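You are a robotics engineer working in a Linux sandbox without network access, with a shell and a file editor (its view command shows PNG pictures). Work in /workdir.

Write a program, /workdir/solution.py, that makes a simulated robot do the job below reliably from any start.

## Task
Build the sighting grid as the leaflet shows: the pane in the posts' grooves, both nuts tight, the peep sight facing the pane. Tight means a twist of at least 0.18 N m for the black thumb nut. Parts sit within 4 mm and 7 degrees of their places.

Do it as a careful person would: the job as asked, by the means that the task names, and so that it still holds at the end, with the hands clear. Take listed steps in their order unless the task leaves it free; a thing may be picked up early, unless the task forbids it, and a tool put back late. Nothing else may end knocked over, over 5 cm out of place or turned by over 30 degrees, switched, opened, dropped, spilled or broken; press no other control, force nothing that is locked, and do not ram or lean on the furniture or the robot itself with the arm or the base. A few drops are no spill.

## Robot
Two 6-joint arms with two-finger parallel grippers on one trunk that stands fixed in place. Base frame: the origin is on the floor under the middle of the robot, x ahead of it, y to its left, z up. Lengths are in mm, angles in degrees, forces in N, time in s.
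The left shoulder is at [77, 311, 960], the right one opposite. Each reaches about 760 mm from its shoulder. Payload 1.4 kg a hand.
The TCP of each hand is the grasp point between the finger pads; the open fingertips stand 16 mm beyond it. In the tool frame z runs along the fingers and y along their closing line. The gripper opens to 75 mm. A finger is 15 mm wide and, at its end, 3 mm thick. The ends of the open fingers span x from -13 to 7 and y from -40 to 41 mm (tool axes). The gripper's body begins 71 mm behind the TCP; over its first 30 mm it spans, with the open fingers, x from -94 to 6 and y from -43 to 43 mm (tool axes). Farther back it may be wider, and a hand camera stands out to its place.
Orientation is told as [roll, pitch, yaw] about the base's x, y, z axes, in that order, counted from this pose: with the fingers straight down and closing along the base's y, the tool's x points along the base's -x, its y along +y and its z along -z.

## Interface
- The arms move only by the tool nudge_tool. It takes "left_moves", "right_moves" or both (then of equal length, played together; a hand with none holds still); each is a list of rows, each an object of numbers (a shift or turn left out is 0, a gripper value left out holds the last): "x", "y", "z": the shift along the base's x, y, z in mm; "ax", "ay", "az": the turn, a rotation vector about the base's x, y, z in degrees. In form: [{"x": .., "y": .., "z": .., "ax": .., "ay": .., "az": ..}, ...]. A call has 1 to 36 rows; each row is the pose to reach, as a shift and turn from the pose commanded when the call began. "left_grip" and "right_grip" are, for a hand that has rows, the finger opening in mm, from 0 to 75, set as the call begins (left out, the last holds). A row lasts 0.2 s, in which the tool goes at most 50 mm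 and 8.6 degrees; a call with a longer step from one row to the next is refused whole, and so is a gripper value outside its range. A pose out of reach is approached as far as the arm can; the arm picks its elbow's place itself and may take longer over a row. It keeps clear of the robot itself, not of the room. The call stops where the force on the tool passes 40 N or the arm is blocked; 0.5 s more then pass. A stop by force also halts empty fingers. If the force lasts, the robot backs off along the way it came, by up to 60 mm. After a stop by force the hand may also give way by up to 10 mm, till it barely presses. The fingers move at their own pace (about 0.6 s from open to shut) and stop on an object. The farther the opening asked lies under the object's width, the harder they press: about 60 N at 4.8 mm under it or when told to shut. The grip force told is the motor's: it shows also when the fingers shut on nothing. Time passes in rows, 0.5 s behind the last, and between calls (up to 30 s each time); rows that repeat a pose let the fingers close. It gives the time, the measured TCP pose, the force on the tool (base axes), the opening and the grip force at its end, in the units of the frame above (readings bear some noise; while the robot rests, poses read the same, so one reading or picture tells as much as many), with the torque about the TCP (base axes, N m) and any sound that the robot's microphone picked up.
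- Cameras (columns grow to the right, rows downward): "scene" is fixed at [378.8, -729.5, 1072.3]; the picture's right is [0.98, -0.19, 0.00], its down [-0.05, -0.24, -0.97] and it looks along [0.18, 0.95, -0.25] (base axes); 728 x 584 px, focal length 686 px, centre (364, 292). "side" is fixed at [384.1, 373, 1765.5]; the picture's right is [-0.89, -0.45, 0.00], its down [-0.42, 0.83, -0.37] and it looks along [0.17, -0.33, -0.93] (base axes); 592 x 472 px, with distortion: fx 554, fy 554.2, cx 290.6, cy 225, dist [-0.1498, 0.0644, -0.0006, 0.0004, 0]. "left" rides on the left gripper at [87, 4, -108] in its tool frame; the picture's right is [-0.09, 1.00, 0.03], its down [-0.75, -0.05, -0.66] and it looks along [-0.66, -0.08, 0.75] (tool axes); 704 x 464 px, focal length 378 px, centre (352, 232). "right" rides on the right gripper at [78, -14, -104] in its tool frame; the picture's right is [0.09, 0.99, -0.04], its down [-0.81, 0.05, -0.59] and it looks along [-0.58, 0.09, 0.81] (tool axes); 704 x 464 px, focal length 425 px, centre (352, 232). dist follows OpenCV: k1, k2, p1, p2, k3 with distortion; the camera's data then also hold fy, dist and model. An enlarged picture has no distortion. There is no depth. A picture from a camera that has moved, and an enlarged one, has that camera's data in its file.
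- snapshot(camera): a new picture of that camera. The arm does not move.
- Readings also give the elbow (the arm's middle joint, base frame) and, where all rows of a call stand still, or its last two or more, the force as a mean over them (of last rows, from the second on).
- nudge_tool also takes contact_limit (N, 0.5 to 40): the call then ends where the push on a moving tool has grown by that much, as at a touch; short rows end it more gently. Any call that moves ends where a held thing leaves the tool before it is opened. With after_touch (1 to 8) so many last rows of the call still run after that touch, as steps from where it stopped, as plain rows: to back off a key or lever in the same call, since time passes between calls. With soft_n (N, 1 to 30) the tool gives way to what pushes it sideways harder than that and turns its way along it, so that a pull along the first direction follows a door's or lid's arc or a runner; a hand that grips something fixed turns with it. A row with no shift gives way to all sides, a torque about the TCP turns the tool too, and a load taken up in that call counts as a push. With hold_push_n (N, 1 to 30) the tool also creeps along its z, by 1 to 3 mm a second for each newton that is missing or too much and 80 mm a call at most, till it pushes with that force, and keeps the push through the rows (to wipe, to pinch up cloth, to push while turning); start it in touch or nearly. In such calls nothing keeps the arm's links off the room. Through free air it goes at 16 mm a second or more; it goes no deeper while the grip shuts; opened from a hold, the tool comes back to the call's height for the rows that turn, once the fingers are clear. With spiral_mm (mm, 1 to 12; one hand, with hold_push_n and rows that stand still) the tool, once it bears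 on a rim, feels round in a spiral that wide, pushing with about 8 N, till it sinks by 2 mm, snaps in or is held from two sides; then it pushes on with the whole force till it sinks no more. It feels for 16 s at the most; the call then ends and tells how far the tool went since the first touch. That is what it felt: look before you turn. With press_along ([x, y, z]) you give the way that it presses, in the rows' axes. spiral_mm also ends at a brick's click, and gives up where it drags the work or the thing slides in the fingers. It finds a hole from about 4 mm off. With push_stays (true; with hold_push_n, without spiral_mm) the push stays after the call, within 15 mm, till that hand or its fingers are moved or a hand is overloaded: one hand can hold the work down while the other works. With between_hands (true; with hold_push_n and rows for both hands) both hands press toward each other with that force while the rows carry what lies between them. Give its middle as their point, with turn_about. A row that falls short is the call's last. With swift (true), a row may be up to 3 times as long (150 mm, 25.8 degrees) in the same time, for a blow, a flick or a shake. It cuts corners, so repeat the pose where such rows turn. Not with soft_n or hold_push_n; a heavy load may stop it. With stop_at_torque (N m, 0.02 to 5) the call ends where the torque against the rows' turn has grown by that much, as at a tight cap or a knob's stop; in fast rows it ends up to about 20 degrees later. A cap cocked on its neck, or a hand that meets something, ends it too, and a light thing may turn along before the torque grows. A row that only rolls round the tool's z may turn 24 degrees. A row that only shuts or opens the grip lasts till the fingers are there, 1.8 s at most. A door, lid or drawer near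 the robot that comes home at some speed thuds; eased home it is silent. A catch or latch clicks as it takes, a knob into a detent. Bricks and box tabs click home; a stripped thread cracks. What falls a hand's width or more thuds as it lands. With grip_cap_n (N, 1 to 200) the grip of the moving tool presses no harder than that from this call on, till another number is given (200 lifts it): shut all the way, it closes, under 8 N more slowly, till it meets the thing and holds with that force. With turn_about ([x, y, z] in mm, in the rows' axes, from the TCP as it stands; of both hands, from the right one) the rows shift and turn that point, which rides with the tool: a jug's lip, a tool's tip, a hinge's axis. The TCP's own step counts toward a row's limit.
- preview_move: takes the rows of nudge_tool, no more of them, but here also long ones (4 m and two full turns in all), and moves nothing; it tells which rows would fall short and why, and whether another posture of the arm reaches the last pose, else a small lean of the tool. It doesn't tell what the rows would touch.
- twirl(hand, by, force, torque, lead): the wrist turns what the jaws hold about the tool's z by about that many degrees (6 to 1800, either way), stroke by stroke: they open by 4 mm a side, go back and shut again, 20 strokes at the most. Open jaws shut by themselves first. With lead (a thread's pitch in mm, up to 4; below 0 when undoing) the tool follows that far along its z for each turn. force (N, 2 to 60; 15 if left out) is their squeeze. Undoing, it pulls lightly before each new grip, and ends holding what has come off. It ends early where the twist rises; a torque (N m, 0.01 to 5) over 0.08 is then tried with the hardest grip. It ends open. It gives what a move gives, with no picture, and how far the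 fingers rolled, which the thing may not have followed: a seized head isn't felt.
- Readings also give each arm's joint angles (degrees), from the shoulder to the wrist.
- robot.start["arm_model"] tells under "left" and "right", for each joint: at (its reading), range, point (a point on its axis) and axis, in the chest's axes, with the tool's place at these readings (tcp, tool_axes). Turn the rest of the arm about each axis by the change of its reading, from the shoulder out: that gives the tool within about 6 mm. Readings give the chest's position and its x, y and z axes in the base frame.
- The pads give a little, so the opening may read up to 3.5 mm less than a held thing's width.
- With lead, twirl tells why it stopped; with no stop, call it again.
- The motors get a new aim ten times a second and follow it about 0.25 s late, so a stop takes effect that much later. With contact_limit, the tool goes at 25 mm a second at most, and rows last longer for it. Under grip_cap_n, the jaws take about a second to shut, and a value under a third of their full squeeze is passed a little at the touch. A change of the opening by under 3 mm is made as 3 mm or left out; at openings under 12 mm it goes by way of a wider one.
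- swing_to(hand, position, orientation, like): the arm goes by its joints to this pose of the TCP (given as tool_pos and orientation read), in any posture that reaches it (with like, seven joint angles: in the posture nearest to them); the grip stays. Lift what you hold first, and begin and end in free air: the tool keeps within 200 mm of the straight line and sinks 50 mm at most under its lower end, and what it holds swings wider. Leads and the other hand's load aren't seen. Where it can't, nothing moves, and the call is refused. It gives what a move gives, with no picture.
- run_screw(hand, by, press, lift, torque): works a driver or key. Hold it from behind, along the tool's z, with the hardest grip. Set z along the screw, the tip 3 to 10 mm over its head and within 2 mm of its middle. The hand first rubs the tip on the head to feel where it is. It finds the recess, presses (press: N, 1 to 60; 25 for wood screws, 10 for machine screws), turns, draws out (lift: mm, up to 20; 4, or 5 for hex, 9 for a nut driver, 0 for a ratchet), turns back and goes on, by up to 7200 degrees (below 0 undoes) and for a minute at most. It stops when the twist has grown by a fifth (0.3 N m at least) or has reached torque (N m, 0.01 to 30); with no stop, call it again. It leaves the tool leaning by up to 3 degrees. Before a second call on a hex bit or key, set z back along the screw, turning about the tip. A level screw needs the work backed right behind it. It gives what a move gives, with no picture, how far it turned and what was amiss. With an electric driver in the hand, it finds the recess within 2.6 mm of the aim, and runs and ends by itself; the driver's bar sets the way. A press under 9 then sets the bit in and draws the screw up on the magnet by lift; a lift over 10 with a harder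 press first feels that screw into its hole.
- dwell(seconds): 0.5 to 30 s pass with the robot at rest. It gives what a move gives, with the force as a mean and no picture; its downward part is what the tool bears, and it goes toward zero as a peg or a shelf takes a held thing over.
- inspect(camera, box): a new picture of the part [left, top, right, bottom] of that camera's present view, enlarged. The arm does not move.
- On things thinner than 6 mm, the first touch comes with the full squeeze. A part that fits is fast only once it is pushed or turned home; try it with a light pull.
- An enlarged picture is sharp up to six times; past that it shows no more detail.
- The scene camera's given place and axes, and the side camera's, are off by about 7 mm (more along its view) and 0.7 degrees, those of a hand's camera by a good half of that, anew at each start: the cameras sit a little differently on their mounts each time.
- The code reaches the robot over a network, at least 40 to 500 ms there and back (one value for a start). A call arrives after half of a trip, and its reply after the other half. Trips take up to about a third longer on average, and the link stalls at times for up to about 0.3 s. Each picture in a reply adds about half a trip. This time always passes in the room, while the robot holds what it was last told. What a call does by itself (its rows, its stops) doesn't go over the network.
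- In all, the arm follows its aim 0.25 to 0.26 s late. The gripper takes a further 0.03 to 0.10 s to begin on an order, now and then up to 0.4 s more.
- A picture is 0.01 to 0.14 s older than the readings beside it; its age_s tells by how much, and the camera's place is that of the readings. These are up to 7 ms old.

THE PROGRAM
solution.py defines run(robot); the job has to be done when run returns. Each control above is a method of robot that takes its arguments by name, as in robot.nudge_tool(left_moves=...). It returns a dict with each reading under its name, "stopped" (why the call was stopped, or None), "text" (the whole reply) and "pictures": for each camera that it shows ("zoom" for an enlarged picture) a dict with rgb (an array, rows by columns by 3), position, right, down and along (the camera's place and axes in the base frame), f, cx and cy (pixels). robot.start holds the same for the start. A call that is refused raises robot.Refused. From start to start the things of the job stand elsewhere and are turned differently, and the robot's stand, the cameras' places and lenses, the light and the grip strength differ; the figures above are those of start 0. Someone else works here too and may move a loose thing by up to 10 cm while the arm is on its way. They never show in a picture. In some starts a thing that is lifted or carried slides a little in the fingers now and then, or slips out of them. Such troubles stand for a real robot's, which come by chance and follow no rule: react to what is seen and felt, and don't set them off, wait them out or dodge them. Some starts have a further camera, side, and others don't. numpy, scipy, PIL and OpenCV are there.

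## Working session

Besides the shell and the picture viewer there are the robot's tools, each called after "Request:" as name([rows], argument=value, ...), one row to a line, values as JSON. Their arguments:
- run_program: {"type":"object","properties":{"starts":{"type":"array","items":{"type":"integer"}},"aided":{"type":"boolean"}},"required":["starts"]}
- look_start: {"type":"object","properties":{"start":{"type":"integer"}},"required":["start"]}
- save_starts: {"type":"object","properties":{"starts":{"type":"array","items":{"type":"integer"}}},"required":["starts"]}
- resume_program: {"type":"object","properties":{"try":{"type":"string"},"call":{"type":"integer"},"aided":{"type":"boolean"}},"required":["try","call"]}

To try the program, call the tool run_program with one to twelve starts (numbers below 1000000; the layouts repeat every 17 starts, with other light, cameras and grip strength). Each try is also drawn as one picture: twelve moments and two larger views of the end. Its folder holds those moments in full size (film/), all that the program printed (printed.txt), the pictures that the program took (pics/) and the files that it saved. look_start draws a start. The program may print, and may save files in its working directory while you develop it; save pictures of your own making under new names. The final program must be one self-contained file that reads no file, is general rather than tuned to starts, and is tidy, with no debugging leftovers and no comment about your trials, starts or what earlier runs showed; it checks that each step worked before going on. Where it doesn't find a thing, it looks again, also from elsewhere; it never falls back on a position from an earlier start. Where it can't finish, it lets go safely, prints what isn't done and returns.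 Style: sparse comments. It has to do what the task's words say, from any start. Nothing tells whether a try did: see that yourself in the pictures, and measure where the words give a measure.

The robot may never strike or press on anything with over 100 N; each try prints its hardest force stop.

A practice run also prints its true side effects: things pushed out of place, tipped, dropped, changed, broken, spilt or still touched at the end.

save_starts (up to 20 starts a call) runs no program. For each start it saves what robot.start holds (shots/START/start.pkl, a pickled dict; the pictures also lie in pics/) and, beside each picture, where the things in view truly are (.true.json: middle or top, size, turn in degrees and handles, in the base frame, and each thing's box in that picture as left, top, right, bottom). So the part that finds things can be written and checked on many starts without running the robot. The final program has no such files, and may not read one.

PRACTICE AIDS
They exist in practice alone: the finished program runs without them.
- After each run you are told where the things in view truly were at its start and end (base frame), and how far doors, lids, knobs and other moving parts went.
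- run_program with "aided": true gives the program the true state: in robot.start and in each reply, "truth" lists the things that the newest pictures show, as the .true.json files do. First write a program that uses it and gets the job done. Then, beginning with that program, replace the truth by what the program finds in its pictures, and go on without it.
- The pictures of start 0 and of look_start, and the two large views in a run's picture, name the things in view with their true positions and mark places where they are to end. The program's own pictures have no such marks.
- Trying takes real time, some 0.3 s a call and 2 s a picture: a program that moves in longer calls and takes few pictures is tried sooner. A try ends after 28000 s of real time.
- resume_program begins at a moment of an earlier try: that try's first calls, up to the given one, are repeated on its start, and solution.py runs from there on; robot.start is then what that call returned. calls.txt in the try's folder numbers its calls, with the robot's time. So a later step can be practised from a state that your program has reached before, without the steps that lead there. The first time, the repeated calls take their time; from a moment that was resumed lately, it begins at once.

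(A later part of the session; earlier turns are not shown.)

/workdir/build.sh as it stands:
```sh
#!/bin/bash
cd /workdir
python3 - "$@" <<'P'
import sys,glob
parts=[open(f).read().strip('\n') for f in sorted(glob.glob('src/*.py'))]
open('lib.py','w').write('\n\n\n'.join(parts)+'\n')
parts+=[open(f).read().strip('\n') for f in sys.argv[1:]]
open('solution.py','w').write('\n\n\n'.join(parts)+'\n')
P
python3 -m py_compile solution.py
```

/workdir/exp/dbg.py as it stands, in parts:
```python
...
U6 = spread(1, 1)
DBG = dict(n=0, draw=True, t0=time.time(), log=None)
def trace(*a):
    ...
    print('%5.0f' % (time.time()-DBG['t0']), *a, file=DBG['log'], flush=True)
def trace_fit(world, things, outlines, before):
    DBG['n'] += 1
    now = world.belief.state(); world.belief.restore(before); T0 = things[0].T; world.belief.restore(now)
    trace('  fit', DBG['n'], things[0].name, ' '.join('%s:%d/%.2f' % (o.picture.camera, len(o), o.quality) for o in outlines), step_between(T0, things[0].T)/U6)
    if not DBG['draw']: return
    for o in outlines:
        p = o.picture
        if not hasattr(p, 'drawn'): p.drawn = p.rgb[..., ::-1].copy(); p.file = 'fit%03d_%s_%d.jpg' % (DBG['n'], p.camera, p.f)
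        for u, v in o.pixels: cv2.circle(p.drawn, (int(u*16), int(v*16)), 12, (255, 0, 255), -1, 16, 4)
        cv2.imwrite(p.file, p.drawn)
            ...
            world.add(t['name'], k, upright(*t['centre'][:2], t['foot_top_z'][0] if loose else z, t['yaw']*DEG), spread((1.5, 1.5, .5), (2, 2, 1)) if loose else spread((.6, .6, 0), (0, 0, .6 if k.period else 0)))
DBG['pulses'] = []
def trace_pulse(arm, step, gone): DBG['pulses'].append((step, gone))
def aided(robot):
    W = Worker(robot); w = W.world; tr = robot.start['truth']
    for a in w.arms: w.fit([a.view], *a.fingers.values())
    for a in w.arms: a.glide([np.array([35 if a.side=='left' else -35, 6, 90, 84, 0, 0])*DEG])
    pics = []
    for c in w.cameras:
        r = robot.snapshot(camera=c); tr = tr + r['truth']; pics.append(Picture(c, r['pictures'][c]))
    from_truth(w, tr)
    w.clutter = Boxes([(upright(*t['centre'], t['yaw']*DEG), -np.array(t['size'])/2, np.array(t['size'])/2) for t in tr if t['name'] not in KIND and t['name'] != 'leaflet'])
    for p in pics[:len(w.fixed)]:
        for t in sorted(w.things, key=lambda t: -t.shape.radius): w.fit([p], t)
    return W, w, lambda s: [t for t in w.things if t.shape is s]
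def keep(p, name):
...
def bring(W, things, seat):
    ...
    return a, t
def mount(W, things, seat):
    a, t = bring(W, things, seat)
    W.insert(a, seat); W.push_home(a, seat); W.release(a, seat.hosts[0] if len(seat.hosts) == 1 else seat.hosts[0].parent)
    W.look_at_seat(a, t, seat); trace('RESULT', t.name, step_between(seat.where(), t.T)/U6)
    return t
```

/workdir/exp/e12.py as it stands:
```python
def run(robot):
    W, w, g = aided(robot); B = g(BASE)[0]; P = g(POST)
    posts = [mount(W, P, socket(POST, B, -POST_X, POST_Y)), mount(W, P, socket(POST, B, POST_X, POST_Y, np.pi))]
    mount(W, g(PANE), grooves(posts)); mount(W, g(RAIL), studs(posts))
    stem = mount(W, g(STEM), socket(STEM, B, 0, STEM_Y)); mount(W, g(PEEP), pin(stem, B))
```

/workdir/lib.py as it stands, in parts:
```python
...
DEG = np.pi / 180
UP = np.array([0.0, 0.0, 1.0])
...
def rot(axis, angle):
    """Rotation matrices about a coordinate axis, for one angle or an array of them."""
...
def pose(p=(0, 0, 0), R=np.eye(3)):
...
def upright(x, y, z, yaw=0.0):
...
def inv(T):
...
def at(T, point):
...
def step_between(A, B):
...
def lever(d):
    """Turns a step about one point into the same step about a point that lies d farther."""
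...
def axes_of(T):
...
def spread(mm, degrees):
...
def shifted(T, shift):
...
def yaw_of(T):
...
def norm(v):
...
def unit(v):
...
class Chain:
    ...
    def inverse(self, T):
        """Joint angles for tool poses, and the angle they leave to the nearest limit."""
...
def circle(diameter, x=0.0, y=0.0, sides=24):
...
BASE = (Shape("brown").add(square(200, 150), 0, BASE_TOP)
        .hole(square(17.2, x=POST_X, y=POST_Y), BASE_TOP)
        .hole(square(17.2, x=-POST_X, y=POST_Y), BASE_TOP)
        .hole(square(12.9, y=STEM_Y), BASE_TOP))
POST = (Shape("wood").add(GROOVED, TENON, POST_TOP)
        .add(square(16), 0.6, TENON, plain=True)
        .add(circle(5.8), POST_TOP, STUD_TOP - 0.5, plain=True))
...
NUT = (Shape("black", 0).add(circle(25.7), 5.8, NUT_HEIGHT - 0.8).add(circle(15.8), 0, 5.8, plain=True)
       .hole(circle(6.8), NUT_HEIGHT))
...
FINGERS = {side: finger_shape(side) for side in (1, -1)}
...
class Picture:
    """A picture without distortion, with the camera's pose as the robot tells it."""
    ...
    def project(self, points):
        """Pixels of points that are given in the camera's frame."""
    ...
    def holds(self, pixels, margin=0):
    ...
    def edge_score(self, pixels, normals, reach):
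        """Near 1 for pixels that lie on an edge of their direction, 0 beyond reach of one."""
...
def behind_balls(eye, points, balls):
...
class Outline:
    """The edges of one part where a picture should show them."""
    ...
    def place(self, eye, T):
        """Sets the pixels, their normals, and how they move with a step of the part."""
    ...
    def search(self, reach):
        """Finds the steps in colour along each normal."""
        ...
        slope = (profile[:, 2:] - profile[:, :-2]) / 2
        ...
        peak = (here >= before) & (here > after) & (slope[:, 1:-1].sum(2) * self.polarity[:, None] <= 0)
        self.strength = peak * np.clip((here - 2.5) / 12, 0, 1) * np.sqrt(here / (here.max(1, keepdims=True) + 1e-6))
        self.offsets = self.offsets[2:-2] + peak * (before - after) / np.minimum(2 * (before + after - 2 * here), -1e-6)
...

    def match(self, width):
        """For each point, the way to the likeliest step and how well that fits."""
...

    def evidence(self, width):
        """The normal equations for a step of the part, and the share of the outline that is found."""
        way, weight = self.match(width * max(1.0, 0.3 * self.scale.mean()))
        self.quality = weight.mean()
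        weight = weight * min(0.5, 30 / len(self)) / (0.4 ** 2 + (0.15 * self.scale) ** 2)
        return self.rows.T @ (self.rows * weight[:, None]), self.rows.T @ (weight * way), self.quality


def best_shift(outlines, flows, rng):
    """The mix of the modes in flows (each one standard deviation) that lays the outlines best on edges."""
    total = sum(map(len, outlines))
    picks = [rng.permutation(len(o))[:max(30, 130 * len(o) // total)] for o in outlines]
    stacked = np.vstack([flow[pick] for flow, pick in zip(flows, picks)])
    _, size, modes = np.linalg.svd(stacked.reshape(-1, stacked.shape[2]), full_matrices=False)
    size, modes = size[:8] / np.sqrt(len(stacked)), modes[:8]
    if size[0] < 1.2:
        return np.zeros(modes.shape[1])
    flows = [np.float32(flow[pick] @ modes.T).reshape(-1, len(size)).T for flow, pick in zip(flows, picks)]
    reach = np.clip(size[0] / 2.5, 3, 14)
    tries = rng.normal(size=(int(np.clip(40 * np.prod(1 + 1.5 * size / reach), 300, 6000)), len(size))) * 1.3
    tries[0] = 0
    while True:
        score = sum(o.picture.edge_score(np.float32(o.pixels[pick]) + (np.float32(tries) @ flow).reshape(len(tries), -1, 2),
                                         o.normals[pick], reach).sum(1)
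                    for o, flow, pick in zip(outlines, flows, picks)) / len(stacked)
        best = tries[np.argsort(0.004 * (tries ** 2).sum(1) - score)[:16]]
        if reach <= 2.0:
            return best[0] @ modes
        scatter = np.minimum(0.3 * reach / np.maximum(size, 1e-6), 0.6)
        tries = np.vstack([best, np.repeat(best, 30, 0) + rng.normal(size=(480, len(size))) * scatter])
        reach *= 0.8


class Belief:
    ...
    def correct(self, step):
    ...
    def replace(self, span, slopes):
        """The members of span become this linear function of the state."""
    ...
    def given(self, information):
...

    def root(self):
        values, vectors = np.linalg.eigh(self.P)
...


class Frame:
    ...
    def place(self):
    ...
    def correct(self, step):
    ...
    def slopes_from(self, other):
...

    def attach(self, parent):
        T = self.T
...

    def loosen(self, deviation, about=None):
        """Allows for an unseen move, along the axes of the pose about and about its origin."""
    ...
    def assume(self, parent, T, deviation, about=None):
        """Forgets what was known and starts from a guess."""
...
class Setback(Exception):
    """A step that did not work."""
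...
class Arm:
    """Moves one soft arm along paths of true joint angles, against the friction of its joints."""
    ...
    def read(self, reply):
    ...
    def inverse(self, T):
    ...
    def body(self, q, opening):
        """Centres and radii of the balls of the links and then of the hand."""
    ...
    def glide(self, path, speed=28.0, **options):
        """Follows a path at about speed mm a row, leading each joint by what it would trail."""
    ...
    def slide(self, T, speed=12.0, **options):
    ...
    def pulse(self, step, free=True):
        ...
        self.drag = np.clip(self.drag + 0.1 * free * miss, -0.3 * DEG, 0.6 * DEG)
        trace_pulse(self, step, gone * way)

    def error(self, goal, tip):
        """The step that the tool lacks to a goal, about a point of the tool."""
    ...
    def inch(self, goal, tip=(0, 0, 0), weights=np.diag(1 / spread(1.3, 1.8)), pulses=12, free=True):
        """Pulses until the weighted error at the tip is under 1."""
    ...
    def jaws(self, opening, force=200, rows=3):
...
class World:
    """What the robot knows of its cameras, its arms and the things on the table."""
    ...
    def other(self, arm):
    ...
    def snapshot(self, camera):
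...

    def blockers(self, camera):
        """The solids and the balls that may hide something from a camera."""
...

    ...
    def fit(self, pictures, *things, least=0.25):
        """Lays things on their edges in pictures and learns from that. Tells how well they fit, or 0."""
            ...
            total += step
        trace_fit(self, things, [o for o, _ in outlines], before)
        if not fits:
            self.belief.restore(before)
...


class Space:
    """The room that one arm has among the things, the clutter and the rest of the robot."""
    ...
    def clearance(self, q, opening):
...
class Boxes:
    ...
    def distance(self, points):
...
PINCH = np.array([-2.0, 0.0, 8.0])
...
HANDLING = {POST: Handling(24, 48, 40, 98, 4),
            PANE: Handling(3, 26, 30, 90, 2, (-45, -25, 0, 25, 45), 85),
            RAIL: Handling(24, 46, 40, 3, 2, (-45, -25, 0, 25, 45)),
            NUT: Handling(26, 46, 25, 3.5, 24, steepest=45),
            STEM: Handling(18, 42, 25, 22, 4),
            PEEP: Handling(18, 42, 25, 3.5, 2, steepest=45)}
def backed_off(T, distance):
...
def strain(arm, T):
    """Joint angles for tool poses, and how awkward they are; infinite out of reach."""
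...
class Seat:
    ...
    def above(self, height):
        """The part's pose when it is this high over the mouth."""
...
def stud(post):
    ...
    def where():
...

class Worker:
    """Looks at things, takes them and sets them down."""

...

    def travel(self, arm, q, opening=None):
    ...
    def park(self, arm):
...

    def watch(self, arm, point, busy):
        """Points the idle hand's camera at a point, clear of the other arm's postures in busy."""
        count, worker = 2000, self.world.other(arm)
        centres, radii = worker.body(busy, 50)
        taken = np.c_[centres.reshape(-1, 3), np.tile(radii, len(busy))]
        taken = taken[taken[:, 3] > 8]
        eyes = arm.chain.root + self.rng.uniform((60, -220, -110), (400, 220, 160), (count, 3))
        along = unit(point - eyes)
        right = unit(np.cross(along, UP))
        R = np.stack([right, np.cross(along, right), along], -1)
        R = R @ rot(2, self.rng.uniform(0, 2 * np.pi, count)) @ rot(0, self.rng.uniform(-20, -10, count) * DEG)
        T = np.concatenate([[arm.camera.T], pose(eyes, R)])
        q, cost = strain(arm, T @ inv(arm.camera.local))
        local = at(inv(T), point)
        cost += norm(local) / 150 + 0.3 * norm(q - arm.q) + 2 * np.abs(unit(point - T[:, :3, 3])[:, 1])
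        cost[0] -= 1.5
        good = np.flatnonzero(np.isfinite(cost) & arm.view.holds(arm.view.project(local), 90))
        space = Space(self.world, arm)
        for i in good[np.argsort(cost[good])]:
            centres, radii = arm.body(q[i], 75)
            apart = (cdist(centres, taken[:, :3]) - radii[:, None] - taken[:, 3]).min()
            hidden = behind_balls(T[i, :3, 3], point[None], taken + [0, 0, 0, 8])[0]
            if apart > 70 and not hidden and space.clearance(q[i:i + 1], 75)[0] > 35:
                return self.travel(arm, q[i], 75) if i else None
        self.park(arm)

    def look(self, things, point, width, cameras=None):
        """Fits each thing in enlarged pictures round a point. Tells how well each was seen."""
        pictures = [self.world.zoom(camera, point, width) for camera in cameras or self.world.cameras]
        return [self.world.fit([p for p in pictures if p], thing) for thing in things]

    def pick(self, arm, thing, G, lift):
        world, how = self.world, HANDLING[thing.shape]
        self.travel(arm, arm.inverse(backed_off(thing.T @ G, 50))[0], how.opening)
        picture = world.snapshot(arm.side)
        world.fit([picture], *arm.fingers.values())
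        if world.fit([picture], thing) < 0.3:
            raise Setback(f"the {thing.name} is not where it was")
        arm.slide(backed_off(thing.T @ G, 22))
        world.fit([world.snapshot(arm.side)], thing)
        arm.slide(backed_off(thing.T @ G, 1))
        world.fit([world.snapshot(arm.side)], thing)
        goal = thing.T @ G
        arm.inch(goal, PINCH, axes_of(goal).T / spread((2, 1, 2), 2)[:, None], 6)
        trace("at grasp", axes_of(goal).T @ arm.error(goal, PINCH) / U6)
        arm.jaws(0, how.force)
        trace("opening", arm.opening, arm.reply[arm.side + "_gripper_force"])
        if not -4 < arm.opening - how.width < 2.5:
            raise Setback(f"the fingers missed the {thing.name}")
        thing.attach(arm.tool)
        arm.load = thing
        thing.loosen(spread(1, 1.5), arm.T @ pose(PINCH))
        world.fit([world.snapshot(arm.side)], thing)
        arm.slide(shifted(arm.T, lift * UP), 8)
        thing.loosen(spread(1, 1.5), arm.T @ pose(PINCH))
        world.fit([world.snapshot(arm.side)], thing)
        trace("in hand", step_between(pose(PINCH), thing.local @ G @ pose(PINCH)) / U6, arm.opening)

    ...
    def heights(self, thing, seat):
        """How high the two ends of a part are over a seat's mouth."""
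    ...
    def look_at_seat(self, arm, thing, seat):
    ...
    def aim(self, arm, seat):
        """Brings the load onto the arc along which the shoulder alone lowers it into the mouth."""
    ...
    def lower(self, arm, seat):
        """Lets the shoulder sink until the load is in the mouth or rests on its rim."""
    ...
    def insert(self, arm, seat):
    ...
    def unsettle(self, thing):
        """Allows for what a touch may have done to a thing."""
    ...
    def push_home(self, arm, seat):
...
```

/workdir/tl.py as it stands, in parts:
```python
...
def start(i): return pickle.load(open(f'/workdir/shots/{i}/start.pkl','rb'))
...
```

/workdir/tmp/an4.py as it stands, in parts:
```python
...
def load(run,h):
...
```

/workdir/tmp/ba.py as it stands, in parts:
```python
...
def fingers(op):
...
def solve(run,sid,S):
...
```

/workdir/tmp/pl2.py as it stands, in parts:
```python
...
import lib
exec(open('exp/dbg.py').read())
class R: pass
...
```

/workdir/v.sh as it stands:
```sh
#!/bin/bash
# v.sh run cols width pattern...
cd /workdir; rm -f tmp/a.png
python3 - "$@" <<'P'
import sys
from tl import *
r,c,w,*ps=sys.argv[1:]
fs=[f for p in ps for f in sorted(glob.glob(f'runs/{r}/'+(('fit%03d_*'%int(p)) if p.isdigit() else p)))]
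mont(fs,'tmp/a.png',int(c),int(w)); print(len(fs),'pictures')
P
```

View /workdir/runs/023_start1/film.png

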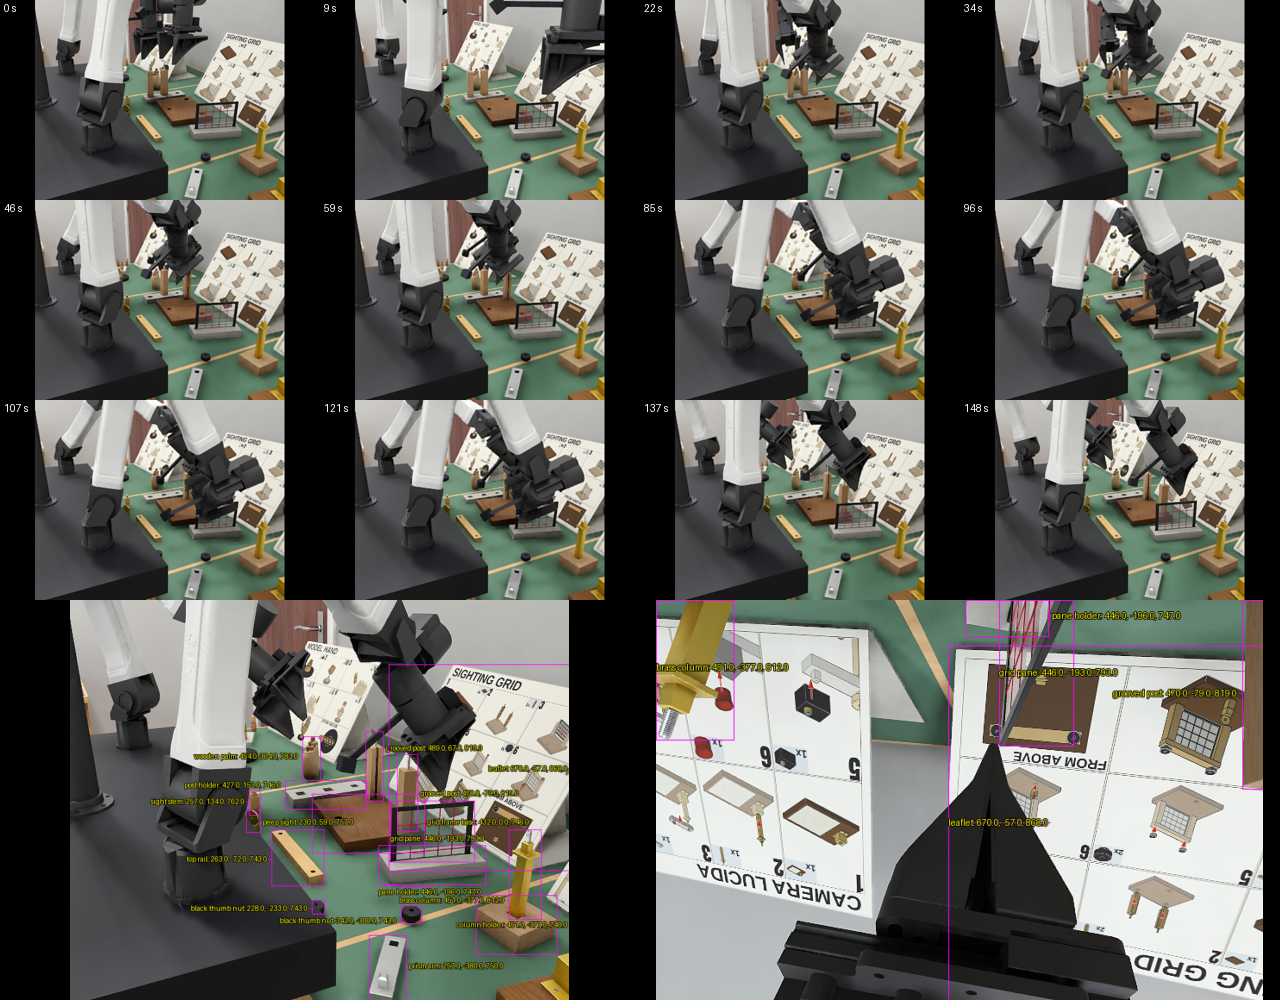

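```bash
cd /workdir && python3 - <<'E'
import re
def sub(f,a,b,n=1):
    s=open(f).read(); assert a in s,(f,a); open(f,'w').write(s.replace(a,b) if n==0 else s.replace(a,b,n))
open('ed.py','w').write('''def sub(f,a,b):
    import glob
    f=glob.glob('/workdir/src/%s*'%f)[0] if f.isdigit() else f
    s=open(f).read(); assert s.count(a)==1,(f,s.count(a),a); open(f,'w').write(s.replace(a,b))
def put(f,name,new):
    """replace the def/class called name (at new's indentation) by new; new='' with name 'indent|name' deletes"""
    import glob,re
    f=glob.glob('/workdir/src/%s*'%f)[0] if f.isdigit() else f
    s=open(f).read(); m=list(re.finditer(r'^( *)(def|class) %s\\b'%name,s,re.M)); assert len(m)==1,(f,name,len(m)); m=m[0]
    e=re.compile(r'\\n+(?= {0,%d}\\S)|\\n*\\Z'%len(m.group(1))).search(s,m.end())
    new=new.strip('\\n')
    open(f,'w').write(s[:m.start()]+new+s[e.start():] if new else s[:m.start()].rstrip('\\n')+s[e.start():])
''')
E
python3 - <<'E'
from ed import *
sub('30',"np.clip((here - 2.5) / 12, 0, 1)","np.clip((here - 2) / 7, 0, 1)")
put('30','evidence','''
    def evidence(self, width):
        """The normal equations for a step of the part, and the share found of its worst direction of edges."""
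        way, weight = self.match(width * max(1.0, 0.3 * self.scale.mean()))
        found, sought = (self.normals.T @ (self.normals * w[:, None]) + 2 * w.mean() * np.eye(2)
                         for w in (weight, np.ones(len(self))))
        self.quality = np.linalg.eigvals(np.linalg.solve(sought, found)).real.min()
        weight = weight * min(0.5, 30 / len(self)) / (0.4 ** 2 + (0.15 * self.scale) ** 2)
        return self.rows.T @ (self.rows * weight[:, None]), self.rows.T @ (weight * way), self.quality
''')
put('30','best_shift','''
def best_shift(outlines, flows, rng):
    """The mix of the modes in flows (each one standard deviation) that lays the outlines best on edges."""
    across = np.vstack([np.einsum("ni,nij->nj", o.normals, flow) for o, flow in zip(outlines, flows)])
    power, modes = np.linalg.eigh(across.T @ across / len(across))
    size, modes = np.sqrt(np.maximum(power[:-9:-1], 1e-9)), modes[:, :-9:-1]
    if size[0] < 0.8:
        return np.zeros(len(modes))
    telling = ((across @ modes) ** 2 / (size ** 2 + 0.5)).sum(1) + 0.2
    picks = np.split(rng.random(len(across)) < 170 * telling / telling.sum(), np.cumsum([len(o) for o in outlines])[:-1])
    flows = [np.float32(flow[pick] @ modes).reshape(-1, len(size)).T for flow, pick in zip(flows, picks)]
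    reach = np.clip(size[0] / 1.8, 3, 14)
    tries = rng.normal(size=(int(np.clip(40 * np.prod(1 + 2 * size / reach), 300, 6000)), len(size))) * 1.3
    tries[0] = 0
    while True:
        score = np.hstack([o.picture.edge_score(np.float32(o.pixels[pick]) + (np.float32(tries) @ flow).reshape(len(tries), -1, 2),
                                                o.normals[pick], reach)
                           for o, flow, pick in zip(outlines, flows, picks)]).mean(1)
        best = tries[np.argsort(0.004 * (tries ** 2).sum(1) - score)[:16]]
        if reach <= 2.0:
            return modes @ best[0]
        tries = np.vstack([best, np.repeat(best, 30, 0) + rng.normal(size=(480, len(size))) * np.minimum(0.25 * reach / size, 0.6)])
        reach *= 0.8
''')
sub('60','''        trace_fit(self, things, [o for o, _ in outlines], before)
''','')
sub('50','''        trace_pulse(self, step, gone * way)
''','')
sub('60','''    def blockers(''','''    def locate(self, camera):
        """Takes a wide picture and finds the camera's pose from the things in it."""
        picture = self.snapshot(camera)
        self.fit([picture], *(thing for thing in self.things if all(thing is not arm.load for arm in self.arms)))
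        return picture

    def blockers(''')
sub('40','''    def root(self):''','''    def measure(self, slopes, miss, deviation):
        """Learns that the linear function slopes of the state is miss."""
        J = slopes / deviation[:, None]
        self.P = self.given(J.T @ J)
        self.correct(self.P @ J.T @ (miss / deviation))

    def root(self):''')
sub('40','''    def attach(self''','''    def confine(self, other, T, deviation, about=None):
        """Learns that it lies near a pose that goes with another frame, along the axes of about."""
        about = T if about is None else about
        M = axes_of(about).T @ lever(about[:3, 3] - self.place)
        self.belief.measure(M @ self.slopes_from(other), M @ step_between(self.T, T), deviation)

    def attach(self''')
put('80','watch','''
    def watch(self, arm, point, busy):
        """Points the idle hand's camera at a point, clear of the other arm's postures in busy."""
        world, count = self.world, 3000
        centres, radii = world.other(arm).body(busy, 50)
        taken = np.c_[centres.reshape(-1, 3), np.tile(radii, len(busy))]
        hiding = np.c_[centres[-1], radii + 12]
        eyes = arm.chain.root + self.rng.uniform((60, -260, -60), (450, 260, 220), (count, 3))
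        T = np.concatenate([[arm.camera.T], gazes(eyes, point, self.rng)])
        q, cost = strain(arm, T @ inv(arm.camera.local))
        local, along = at(inv(T), point), unit(point - T[:, :3, 3])
        cost += norm(local) / 200 + 0.3 * norm(q - arm.q) + 1.5 * np.abs(along[:, 1]) + 6 * (along[:, 2] + 0.55) ** 2
        cost[0] -= 1
        good = np.flatnonzero(np.isfinite(cost) & arm.view.holds(arm.view.project(local), 60) & (local[:, 1] < 0))
        space = Space(world, arm)
        sights = np.linspace(point - 45 * along[good], T[good, :3, 3], 50)
        cost[good] += 3 * (space.boxes.distance(sights).min(0) < 15)
        best = np.inf, None
        for i in good[np.argsort(cost[good])]:
            if cost[i] > best[0]:
                break
            centres, radii = arm.body(q[i], 75)
            apart = (cdist(centres, taken[:, :3]) - radii[:, None] - taken[:, 3]).min()
            cost[i] += 4 * behind_balls(T[i, :3, 3], point[None], hiding)[0]
            cost[i] += 2 * behind_balls(world.cameras["scene"].place, point[None], np.c_[centres, radii + 45])[0]
            if cost[i] < best[0] and apart > 70 and space.clearance(q[i:i + 1], 75)[0] > 35:
                best = cost[i], i
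        if best[1] is None:
            self.park(arm)
        elif best[1]:
            self.travel(arm, q[best[1]], 75)
        world.locate(arm.side)
''')
sub('80','class Worker:','''def gazes(eyes, point, rng):
    """Poses of a hand camera, rolled at random, that show a point beyond the fingertips."""
    along = unit(point - eyes)
    right = unit(np.cross(along, UP))
    R = np.stack([right, np.cross(along, right), along], -1)
    return pose(eyes, R @ rot(2, rng.uniform(0, 2 * np.pi, len(eyes))) @ rot(0, -16 * DEG))


class Worker:''')
put('80','look','')
put('80','pick','''
    def pick(self, arm, thing, G, lift):
        world, how = self.world, HANDLING[thing.shape]
        self.travel(arm, arm.inverse(backed_off(thing.T @ G, 50))[0], how.opening)
        picture = world.locate(arm.side)
        world.fit([picture], *arm.fingers.values())
        if world.fit([picture], thing) < 0.3:
            raise Setback(f"the {thing.name} is not where it was")
        arm.slide(backed_off(thing.T @ G, 22))
        arm.slide(backed_off(thing.T @ G, 1))
        world.fit([world.snapshot(arm.side)], thing)
        goal = thing.T @ G
        arm.inch(goal, PINCH, axes_of(goal).T / spread((2, 1, 2), 2)[:, None], 6)
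        trace("at grasp", axes_of(goal).T @ arm.error(goal, PINCH) / U6)
        arm.jaws(0, how.force)
        trace("opening", arm.opening, arm.reply[arm.side + "_gripper_force"])
        if not -4 < arm.opening - how.width < 2.5:
            raise Setback(f"the fingers missed the {thing.name}")
        thing.attach(arm.tool)
        arm.load = thing
        arm.slide(shifted(arm.T, lift * UP), 8)
        thing.loosen(spread((1.5, 2, 1.5), (2, 2.5, 2)), arm.T @ pose(PINCH))
        thing.confine(arm.tool, arm.T @ inv(G), spread((9, 0.3, 9), (0.6, 9, 0.6)), arm.T @ pose(PINCH))
        world.fit([world.snapshot(arm.side)], thing)
        trace("in hand", step_between(pose(PINCH), thing.local @ G @ pose(PINCH)) / U6, arm.opening)
''')
put('80','release','''
    def release(self, arm):
        thing, arm.load = arm.load, None
        thing.attach(self.world.table)
        arm.jaws(HANDLING[thing.shape].opening)
        arm.slide(backed_off(arm.T, 50))
''')
s=open('exp/dbg.py').read()
put('exp/dbg.py','trace_fit','''
class Dump(pickle.Pickler):
    def persistent_id(self, o):
        if isinstance(o, (type, Shape)):
            for k, v in list(globals().items())+[('FINGERS[%d]' % s, f) for s, f in FINGERS.items()]:
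                if v is o: return k
        if o is DBG.get('robot') and o is not None: return 'None'
        if isinstance(o, Picture):
            if not hasattr(o, 'saved'):
                DBG['p'] = DBG.get('p', 0)+1; o.saved = 'p%04d' % DBG['p']
                pickle.dump({k: v for k, v in o.__dict__.items() if k in ('camera', 'f', 'centre', 'rgb', 'bend', 'size', 'told')}, open(DBG['dir']+o.saved, 'wb'))
            return 'load_picture(where+"%s")' % o.saved
def load_picture(f):
    p = Picture.__new__(Picture); p.__dict__.update(pickle.load(open(f, 'rb'))); return p
def load_dump(where, name):
    class L(pickle.Unpickler):
        def persistent_load(self, k): return eval(k, globals(), dict(where=where))
    return L(open(where+name, 'rb')).load()
def dump(name, w, *rest):
    if w.robot is None: return
    import os
    DBG['robot'] = w.robot; DBG['dir'] = 'dump/'; os.makedirs('dump', exist_ok=True)
    with open('dump/'+name, 'wb') as f: Dump(f).dump((w, *rest))
def _evidence(self, width, f=Outline.evidence):
    DBG['seen'][id(self)] = self; return f(self, width)
def _fit(world, pictures, *things, f=World.fit, **k):
    DBG['n'] += 1; DBG['seen'] = {}; T0 = things[0].T if things else None
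    if DBG['dump']: dump('fit%03d' % DBG['n'], world, pictures, things)
    r = f(world, pictures, *things, **k); outlines = list(DBG['seen'].values())
    if not things: return r
    if len(things) > 3: trace('  fit', DBG['n'], 'all', pictures[0].camera, ' '.join('%s %.2f' % (o.thing.name[-4:], o.quality) for o in outlines))
    else: trace('  fit', DBG['n'], things[0].name[-5:], ' '.join('%s:%d/%.2f' % (o.picture.camera[:2], len(o), o.quality) for o in outlines), (step_between(T0, things[0].T)/U6).round(1))
    for o in outlines if DBG['draw'] else ():
        p = o.picture
        if not hasattr(p, 'drawn'): p.drawn = p.rgb[..., ::-1].copy(); p.file = 'fit%03d_%s_%d.jpg' % (DBG['n'], p.camera, pictures.index(p))
        for u, v in o.pixels: cv2.circle(p.drawn, (int(u*16), int(v*16)), 12, (255, 0, 255), -1, 16, 4)
        if world.robot: cv2.imwrite(p.file, p.drawn)
    return r
def _glide(a, path, speed=28., f=Arm.glide, **k):
    q0 = a.q; f(a, path, speed, **k)
    with open('glides.pkl', 'ab') as h: pickle.dump((a.side, q0, np.array(path), a.q, speed, a.drag.copy(), a.joints.weight(a.q)), h)
Outline.evidence, World.fit, Arm.glide = _evidence, _fit, _glide
''')
sub('exp/dbg.py',"draw=True,","draw=True, dump=True, seen={},")
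sub('exp/dbg.py',"""DBG['pulses'] = []
def trace_pulse(arm, step, gone): DBG['pulses'].append((step, gone))
""","")
sub('exp/dbg.py',"    return W, w, lambda","    for p in pics[len(w.fixed):]: w.fit([p], *w.things)\n    return W, w, lambda")
put('exp/dbg.py','mount','''
def mount(W, things, seat):
    a, t = bring(W, things, seat)
    W.insert(a, seat); W.push_home(a, seat); home = W.goal(a, seat, -seat.depth)@t.local; W.release(a)
    t.assume(seat.hosts[0] if len(seat.hosts) == 1 else seat.hosts[0].parent, home, spread((.4, .4, .4), (.5, .5, 2)))
    for h in seat.hosts: W.unsettle(h)
    r = W.look_at_seat(a, t, seat); trace('RESULT', t.name, step_between(seat.where(), t.T)/U6, np.array(r))
    return t
''')
E
cat > t.sh <<'E'
#!/bin/bash
# t.sh run [grep pattern]
cat /workdir/runs/$1*/trace.txt | sed 's/grooved //; s/grid frame //; s/black thumb //; s/  */ /g; s/\[ /[/g; s/ \]/]/g; s/-0\. /0 /g; s/\. / /g' | grep -E -- "${2:-.}" | cut -c1-170
E
chmod +x t.sh; ./build.sh exp/dbg.py exp/e12.py
```

```text
(no output)
```

Request:
run_program(starts=[1], aided=true)

```text
start 1: the program ran to its end; ended at 333 s after 312 calls; force stops 0; side effects: none; picture: runs/024_start1/film.png
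truly, at the start (base frame, mm): grid frame base middle [432.0, 0.0, 746.0], turned -97.0 degrees; grooved post middle [365.0, 156.0, 818.0], turned 165.0 degrees; grooved post middle [427.0, 152.0, 818.0], turned 9.0 degrees; grid pane middle [448.0, -192.0, 793.0], turned -16.0 degrees; top rail middle [263.0, -72.0, 743.0], turned -90.0 degrees; sight stem middle [257.0, 134.0, 762.0], turned 79.0 degrees; peep sight middle [230.0, 59.0, 757.0], turned -57.0 degrees; black thumb nut middle [342.0, -300.0, 743.0], turned 54.0 degrees; black thumb nut middle [228.0, -233.0, 743.0], turned -17.0 degrees; post holder middle [427.0, 152.0, 746.0], turned -93.0 degrees; pane holder middle [448.0, -190.0, 747.0], turned -106.0 degrees; wooden palm middle [454.0, 304.0, 783.0], turned -126.0 degrees; thick thumb middle [280.0, 362.0, 763.0], turned -73.0 degrees; brass column middle [451.0, -377.0, 812.0], turned -85.0 degrees; prism arm middle [257.0, -380.0, 750.0], turned -130.0 degrees; column holder middle [451.0, -377.0, 749.0], turned -85.0 degrees
truly, at the end (base frame, mm): grid frame base middle [432.0, 0.0, 746.0], turned -97.0 degrees; grooved post middle [489.0, 67.0, 819.0], turned -97.0 degrees; grooved post middle [470.0, -80.0, 819.0], turned 83.0 degrees; grid pane middle [479.0, -6.0, 811.0], turned 82.0 degrees; top rail middle [480.0, -7.0, 875.0], turned -98.0 degrees; sight stem middle [381.0, 7.0, 768.0], turned 172.0 degrees; peep sight middle [381.0, 7.0, 805.0], turned -99.0 degrees; black thumb nut middle [342.0, -300.0, 743.0], turned 54.0 degrees; black thumb nut middle [228.0, -233.0, 743.0], turned -17.0 degrees; post holder middle [425.0, 153.0, 746.0], turned -93.0 degrees; pane holder middle [448.0, -191.0, 747.0], turned -106.0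 degrees; leaflet middle [670.0, -57.0, 868.0], turned -91.0 degrees; thick thumb middle [280.0, 362.0, 763.0], turned -73.0 degrees; wooden palm middle [454.0, 304.0, 783.0], turned -126.0 degrees; brass column middle [451.0, -377.0, 812.0], turned -85.0 degrees; column holder middle [451.0, -377.0, 749.0], turned -85.0 degrees
```

```bash
cd /workdir
./t.sh 024 | tail -n +25 | grep -v "fit" ; ./t.sh 024 "fit" | tail -n +26 | cut -d' ' -f4- | awk 'NR%3==0'
```

```text
 6 ===== post left 0.3761610674882109 tilt 35.0
 15 at grasp [0.06 -0.35 -0.18 0.1 -0.18 -0.01]
 17 opening 23.5 39.1
 19 in hand [-0.15 0.16 0.18 0.12 -0.26 -0.17] 23.5
 28 aim 6.193677149362903 [4.2 -0.81 -0.11 -0.48 -0.94 0.38] doubt [0.29 0.25 0.25 0.31 0.23 0.26]
 34 aim 0.5226903190503531 [0.11 0.23 -0.47 -0.27 -0.21 -0.2] doubt [0.18 0.17 0.11 0.24 0.18 0.2]
 34 lower [3.51 3.49] [-0.98 0.93 -3.5 -0.08 0.1 -0.2]
 35 lower [-1.51 -1.63] [-0.22 -0.18 1.57 -0.44 -0.22 -0.27]
 37 entered [-7.98 -8.05]
 39 seen [-8.06 -8.15] [0.58 0.39 -8.11 0.29 -0.26 -0.15]
 40 home [0.72 0.66] [-0.93 -0.57 -0.69 -0.19 0.15 0.13]
 44 RESULT post [0.41 0.3 0.56 -0.33 0.21 -0.2] [0.96 0.66]
 44 ===== post left 0.5942635502952951 tilt 45.0
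 51 at grasp [-0.81 -0.48 0.53 0.14 -0.07 -0.04]
 53 opening 23.5 39.5
 55 in hand [-1.93 -0.36 0.93 0.25 1.6 -0.26] 23.5
 65 aim 5.76121598606106 [4.05 -1.46 0.93 -0.27 -0.67 0.08] doubt [0.21 0.2 0.23 0.13 0.2 0.21]
 69 aim 2.4969012214953374 [1.19 1.12 1.1 -0.01 -0.15 0.14] doubt [0.14 0.09 0.1 0.1 0.14 0.15]
 72 aim 0.6103492308882129 [0.29 0.23 0.44 -0.14 0.03 -0.07] doubt [0.12 0.08 0.09 0.09 0.12 0.13]
 72 lower [2.61 2.59] [-0.44 1.11 -2.6 0.1 0.24 -0.06]
 73 lower [-3.87 -3.79] [0.57 0.14 3.83 -0.3 -0.07 -0.08]
 74 entered [-7.32 -7.31]
 76 seen [-7.09 -7.08] [-0.23 -0.4 -7.09 0.02 -0.05 0.17]
 78 home [1.13 1.16] [-0.42 0.72 -1.15 -0.08 0.28 0.19]
 82 RESULT post [-0.02 -0.3 0.86 -0.15 0.05 -0.31] [0.86 0.76]
 82 ===== grid pane right 0.6026940420964518 tilt 40.0
 90 at grasp [0.47 -0.04 0.47 -0.01 0.27 -0.01]
 92 opening 2.3 30.1
 94 in hand [0.11 0.39 0.17 -1.12 -0.52 -0.09] 2.3
 104 aim 6.168035538824896 [1.65 1.98 3.14 0.89 -0.49 0.26] doubt [0.37 0.19 0.25 0.12 0.27 0.26]
 119 aim 1.1844136648436656 [0.41 -0.01 0.06 0.33 -0.11 -0.06] doubt [0.26 0.08 0.15 0.09 0.2 0.21]
 119 lower [3.12 2.81] [-0.08 -0.3 -2.97 0.16 0.2 -0.06]
 121 lower [-0.65 -1.63] [0.79 0.15 1.14 0.4 -0.25 -0.02]
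 122 lower [-6.11 -8.] [1.32 1.48 7.06 0.73 -0.85 0.02]
 124 entered [-10.59 -11.73]
 127 seen [-10.19 -11.13] [-0.33 0.27 -10.66 -1.06 -0.52 -179.67]
 134 home [5.03 5.33] [-1.34 -0.8 -5.18 -0.12 0.13 0.18]
 136 home [4.92 5.24] [-1.58 -0.53 -5.08 -0.13 0.13 0.2]
 139 home [5.02 5.35] [-1.72 -0.32 -5.18 -0.13 0.14 0.22]
 144 RESULT grid pane [-0.92 0.33 -0.14 -0.77 0.93 -179.96] [0.78 0.82 0.57]
 144 ===== top rail right 0.7948189234452614 tilt 40.0
 151 at grasp [-0.28 0.81 0.27 -0.23 -0.21 0.19]
 152 opening 23.2 37.3
 154 in hand [0.1 0.04 -0.15 -0.08 -0.26 0.14] 23.2
 162 aim 3.211906476431232 [1.31 1.1 -0.23 0.38 -0.67 0.04] doubt [0.29 0.13 0.16 0.11 0.21 0.21]
 167 aim 1.191781412729086 [0.6 0.24 0.23 -0.03 -0.69 0.07] doubt [0.25 0.1 0.13 0.1 0.16 0.18]
 167 lower [2.99 2.59] [0.27 0.03 -2.79 -0.2 -0.37 0.07]
 169 lower [-7.01 -5.88] [2.18 -0.48 6.44 0.27 -1.31 -0.09]
 171 entered [-11.36 -10.3]
 174 seen [-11.15 -10.33] [2.19 -1.38 -10.74 -0.34 -0.09 1.2]
 177 home [-0.06 -0.62] [-2.76 -0.36 0.34 -0.11 0.68 -0.07]
 181 RESULT top rail [0.42 -0.16 -0.65 0.02 -0.76 -0.33] [0.72 0.6 0.79]
 181 ===== sight stem left 0.45690829338593963 tilt 29.999999999999996
 189 at grasp [-0.72 0.79 0.22 0.04 -0.19 0.27]
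 191 opening 17.5 22.6
 193 in hand [-1.13 -0.31 0.93 -0.51 1.01 0.25] 17.5
 200 aim 2.5147210428973548 [0.52 -0.34 -2.14 -0.06 -0.22 -0.04] doubt [0.14 0.15 0.1 0.18 0.25 0.32]
 203 aim 1.668146400927576 [0.3 1.29 -1.05 0.04 -0.16 0.08] doubt [0.11 0.12 0.08 0.14 0.18 0.23]
 205 aim 0.722766016783879 [0.12 0.55 -0.36 -0.23 -0.06 -0.07] doubt [0.1 0.11 0.08 0.11 0.15 0.2]
 205 lower [3.42 3.36] [-0.87 1.63 -3.39 0.07 0.23 -0.06]
 206 lower [-1.93 -1.86] [-0.43 -0.88 1.9 -0.45 -0.18 -0.15]
 209 entered [-6.7 -6.73]
 211 seen [-6.9 -6.88] [-0.14 0 -6.89 -0.13 0.01 -89.62]
 214 home [0.94 0.92] [-0.26 0.38 -0.93 -0.05 0.08 0.06]
 218 RESULT sight stem [0.11 0.13 0.67 -0.21 0.11 -92.16] [0.87 0.59]
 218 ===== peep sight right 0.531259762514466 tilt 35.0
 228 at grasp [0.46 1.46 0.56 -0.35 0.23 -0.06]
 229 opening 17.7 23.8
 232 in hand [-0.17 0.19 1.35 -0.32 -0.15 0.09] 17.7
 239 aim 5.50305907517587 [-2.06 -2.19 0.76 0.23 -0.1 -0.02] doubt [0.57 0.84 0.61 0.96 0.75 0.78]
 259 aim 2.082505604730113 [0.7 1.01 0.57 1.9 -1.31 0.24] doubt [0.38 0.31 0.35 0.42 0.49 0.58]
 283 aim 1.7507494595346178 [-0.91 0.29 0.04 1.37 0.28 -0.05] doubt [0.31 0.3 0.35 0.33 0.35 0.48]
 293 aim 0.8865866052891184 [-0.27 -0.08 0.38 0.94 -0.29 -0.26] doubt [0.3 0.29 0.34 0.28 0.31 0.42]
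 293 lower [2.62 2.71] [-1.19 -0.85 -2.66 0.68 0.04 -0.27]
 294 lower [-8.69 -8.5] [-0.75 -0.78 8.6 1.25 -0.89 -0.23]
 297 entered [-8.05 -8.04]
 299 seen [-8.2 -8.13] [0.85 1.56 -8.17 -0.57 -0.23 0.31]
 303 home [2.55 2.56] [-1.52 -0.94 -2.55 -0.01 -0.49 0.41]
 306 home [2.48 2.48] [-1.65 -0.85 -2.47 -0.07 -0.43 0.39]
 309 home [2.46 2.47] [-1.67 -0.93 -2.45 -0.02 -0.38 0.4]
 314 RESULT peep sight [0.14 0.47 -0.84 0.23 -0.46 0.43] [0.68 0.76]
28 all left base 0.74 post 0.56 post 0.49 pane 0.38 rail 0.65 stem 0.52 ight 0.45 nut 0.43 lder 0.29
31 post le:161/0.55 [0 0 0 0 0 -0.]
34 post le:137/0.10 sc:278/0.65 ri:221/0.50 [3.1 -0.8 -5 0 -1.4 -1.2]
37 base le:93/0.70 sc:219/0.69 si:68/0.81 ri:152/0.76 [0 -0.1 0 0 0 0.1]
40 post le:112/0.10 sc:333/0.66 ri:297/0.46 [0.4 0.3 0.6 -0.3 0.2 -0.2]
43 inger le:87/0.50 le:85/0.49 [0 0.2 0.1 0 0 -0.]
46 post le:118/0.49 [-1.1 2 0.6 1.5 0.6 0.]
49 base sc:272/0.31 si:81/0.71 ri:262/0.38 [0 0 0 0 0 0.]
52 post le:145/0.50 sc:192/0.42 ri:268/0.55 [-0.1 0.3 -0.2 0.1 0 0.]
55 base sc:245/0.29 si:98/0.86 ri:225/0.40 [0 -0.1 0 0 0 -0.]
58 all right base 0.55 post 0.49 pane 0.42 lder 0.85
61 pane ri:188/0.43 [0 0 0 0 0 -0.]
64 post sc:214/0.15 le:379/0.19 [0 0 0 0 0 0.]
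67 post sc:214/0.20 le:367/0.22 [0 0 0 0 0 0.]
70 post sc:210/0.56 le:331/0.30 [0.6 -0.1 -0.2 0 -0.7 -0.6]
73 post ri:57/0.82 sc:212/0.32 le:252/0.25 [-0.3 0.6 -0.2 0.4 0.7 1.]
76 all right base 0.50 post 0.44 pane 0.28 rail 0.85 stem 0.54 ight 0.60 lder 0.72
79 rail ri:171/0.87 [0 0 0 0 0 0.]
82 post sc:157/0.38 le:207/0.06 [0 0 0 0 0 0.]
85 post sc:152/0.38 le:194/0.07 [0 0 0 0 0 0.]
88 post sc:134/0.07 le:156/0.59 [-0.4 0 0 -0.4 -0.9 -0.2]
91 post ri:21/0.60 sc:90/0.51 le:56/0.17 [0.7 0 0 0.2 0.7 1.6]
94 all left base 0.33 post 0.47 pane 0.01 rail 0.26 stem 0.44 ight 0.51 nut 0.33 lder 0.08 lder 0.46
97 stem le:94/0.64 [0 0 0 0 0 0.]
100 stem le:69/0.37 sc:103/0.46 ri:130/0.59 [-1.7 0.1 0.4 0 0.2 1.1]
103 base le:314/0.54 sc:313/0.47 si:104/0.86 ri:292/0.50 [0 0 0 0 0 0.]
106 stem le:56/0.42 sc:77/0.42 ri:93/0.50 [-0.2 -0.1 0 -0.2 0.2 0.3]
109 all left base 0.49 post 0.50 post 0.52 pane 0.40 rail 0.57 stem 0.52 nut 0.53 nut 0.64 lder 0.73 lder 0.53
112 sight ri:74/0.75 [0 0 0 0 0 0.]
115 stem ri:82/0.36 sc:171/0.40 le:179/0.26 [0.1 0 0 0 -0.1 -0.1]
118 sight ri:72/0.11 sc:103/0.09 le:142/0.28 [0.4 -0.4 0.4 -1.1 0.4 -0.4]
121 stem ri:76/0.52 sc:161/0.27 le:166/0.29 [0 0 0 0 0 0.]
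124 sight ri:72/0.06 sc:94/0.06 le:142/0.31 [0.3 -0.4 0.3 -0.4 0 -0.]
```

```bash
cd /workdir && cat >> exp/dbg.py <<'E'
def resumed(robot, where):
    """rebuild the worker from the dump 'end' of an earlier run"""
    w = load_dump(where+'dump/', 'end')[0]; w.robot = robot
    for a in w.arms: a.robot = robot
    W = Worker.__new__(Worker); W.world, W.rng = w, w.rng
    return W, w, lambda s: [t for t in w.things if t.shape is s]
E
cp runs/024_start1/dump/$(ls runs/024_start1/dump | grep fit | tail -1) runs/024_start1/dump/end
cat > exp/e13.py <<'E'
def run(robot):
    W, w, g = resumed(robot, '/workdir/runs/024_start1/'); B = g(BASE)[0]
    post = min(g(POST), key=lambda p: p.place[1]); seat = stud(post)
    a, t = bring(W, g(NUT), seat)
    W.look_at_seat(a, t, seat); a.slide(W.goal(a, seat, 5), 6)
    for _ in range(4):
        if W.aim(a, seat): break
        W.look_at_seat(a, t, seat)
    W.lower(a, seat)
    for h in (-6, -12):
        a.slide(W.goal(a, seat, h), 3); trace('pushed', h, W.heights(t, seat), a.reply['text'][-200:].replace('\n', ' '))
        W.look_at_seat(a, t, seat); trace('seen', W.heights(t, seat), step_between(seat.above(0), t.T)/U6)
        if W.heights(t, seat)[0] > h+2: break
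    G = inv(t.local); yaw = yaw_of(inv(seat.above(0))@t.T)
    def arc(h, A): return a.inverse(seat.above(h)@pose(R=rot(2, yaw+A*DEG))@G)
    A = np.arange(-180, 181, 15); trace(np.c_[A, arc(0, A)[1]/DEG].T)
    for k in range(12):
        h = W.heights(t, seat)[0]
        a.glide(arc(h-(3 if k < 2 else .3), np.linspace(0 if k == 0 else 60, -60, 25))[0])
        trace('turned', W.heights(t, seat), step_between(seat.above(0), t.T)/U6, a.reply[a.side+'_ft_torque'], (a.command-a.joints.read)/DEG, a.reply.get('sound'))
        t.attach(post); a.load = None; a.jaws(42)
        a.glide(arc(h, np.linspace(-60, 60, 25))[0])
        t.assume(post, seat.above(h)@upright(0, 0, 0, yaw+60*DEG), spread((.5, .5, 2), (1, 1, 0))); W.unsettle(post)
        W.look_at_seat(a, t, seat); trace('seen', k, W.heights(t, seat), step_between(seat.above(0), t.T)/U6, yaw_of(B.T)/DEG)
        a.inch(t.T@G, PINCH, pulses=3); a.jaws(0, 25); t.attach(a.tool); a.load = t
    a.jaws(42)
    dump('end', w)
E
./build.sh exp/dbg.py exp/e13.py
```

```text
(no output)
```

Request:
resume_program(try="024_start1", call=312, aided=true)

```text
start 1: the program ran to its end; ended at 753 s after 228 calls; force stops 0; side effects: none; picture: runs/025_start1/film.png
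truly, at the start (base frame, mm): grid frame base middle [432.0, 0.0, 746.0], turned -97.0 degrees; grooved post middle [365.0, 156.0, 818.0], turned 165.0 degrees; grooved post middle [427.0, 152.0, 818.0], turned 9.0 degrees; grid pane middle [448.0, -192.0, 793.0], turned -16.0 degrees; top rail middle [263.0, -72.0, 743.0], turned -90.0 degrees; sight stem middle [257.0, 134.0, 762.0], turned 79.0 degrees; peep sight middle [230.0, 59.0, 757.0], turned -57.0 degrees; black thumb nut middle [342.0, -300.0, 743.0], turned 54.0 degrees; black thumb nut middle [228.0, -233.0, 743.0], turned -17.0 degrees; post holder middle [427.0, 152.0, 746.0], turned -93.0 degrees; pane holder middle [448.0, -190.0, 747.0], turned -106.0 degrees; wooden palm middle [454.0, 304.0, 783.0], turned -126.0 degrees; thick thumb middle [280.0, 362.0, 763.0], turned -73.0 degrees; brass column middle [451.0, -377.0, 812.0], turned -85.0 degrees; prism arm middle [257.0, -380.0, 750.0], turned -130.0 degrees; column holder middle [451.0, -377.0, 749.0], turned -85.0 degrees
truly, at the end (base frame, mm): grid frame base middle [480.0, -32.0, 746.0], turned -75.0 degrees; grooved post middle [507.0, 53.0, 819.0], turned -75.0 degrees; grooved post middle [546.0, -90.0, 819.0], turned 105.0 degrees; grid pane middle [526.0, -18.0, 811.0], turned 105.0 degrees; top rail middle [526.0, -19.0, 875.0], turned -75.0 degrees; sight stem middle [430.0, -45.0, 768.0], turned -165.0 degrees; peep sight middle [430.0, -45.0, 805.0], turned -75.0 degrees; black thumb nut middle [546.0, -90.0, 896.0], turned 40.0 degrees; black thumb nut middle [228.0, -233.0, 743.0], turned -17.0 degrees; leaflet middle [681.0, -54.0, 868.0], turned -91.0 degrees; pane holder middle [448.0, -192.0, 747.0], turned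 -105.0 degrees; post holder middle [425.0, 153.0, 746.0], turned -93.0 degrees; brass column middle [451.0, -377.0, 812.0], turned -85.0 degrees; wooden palm middle [454.0, 304.0, 783.0], turned -126.0 degrees; column holder middle [451.0, -377.0, 749.0], turned -85.0 degrees; thick thumb middle [280.0, 362.0, 763.0], turned -73.0 degrees
```

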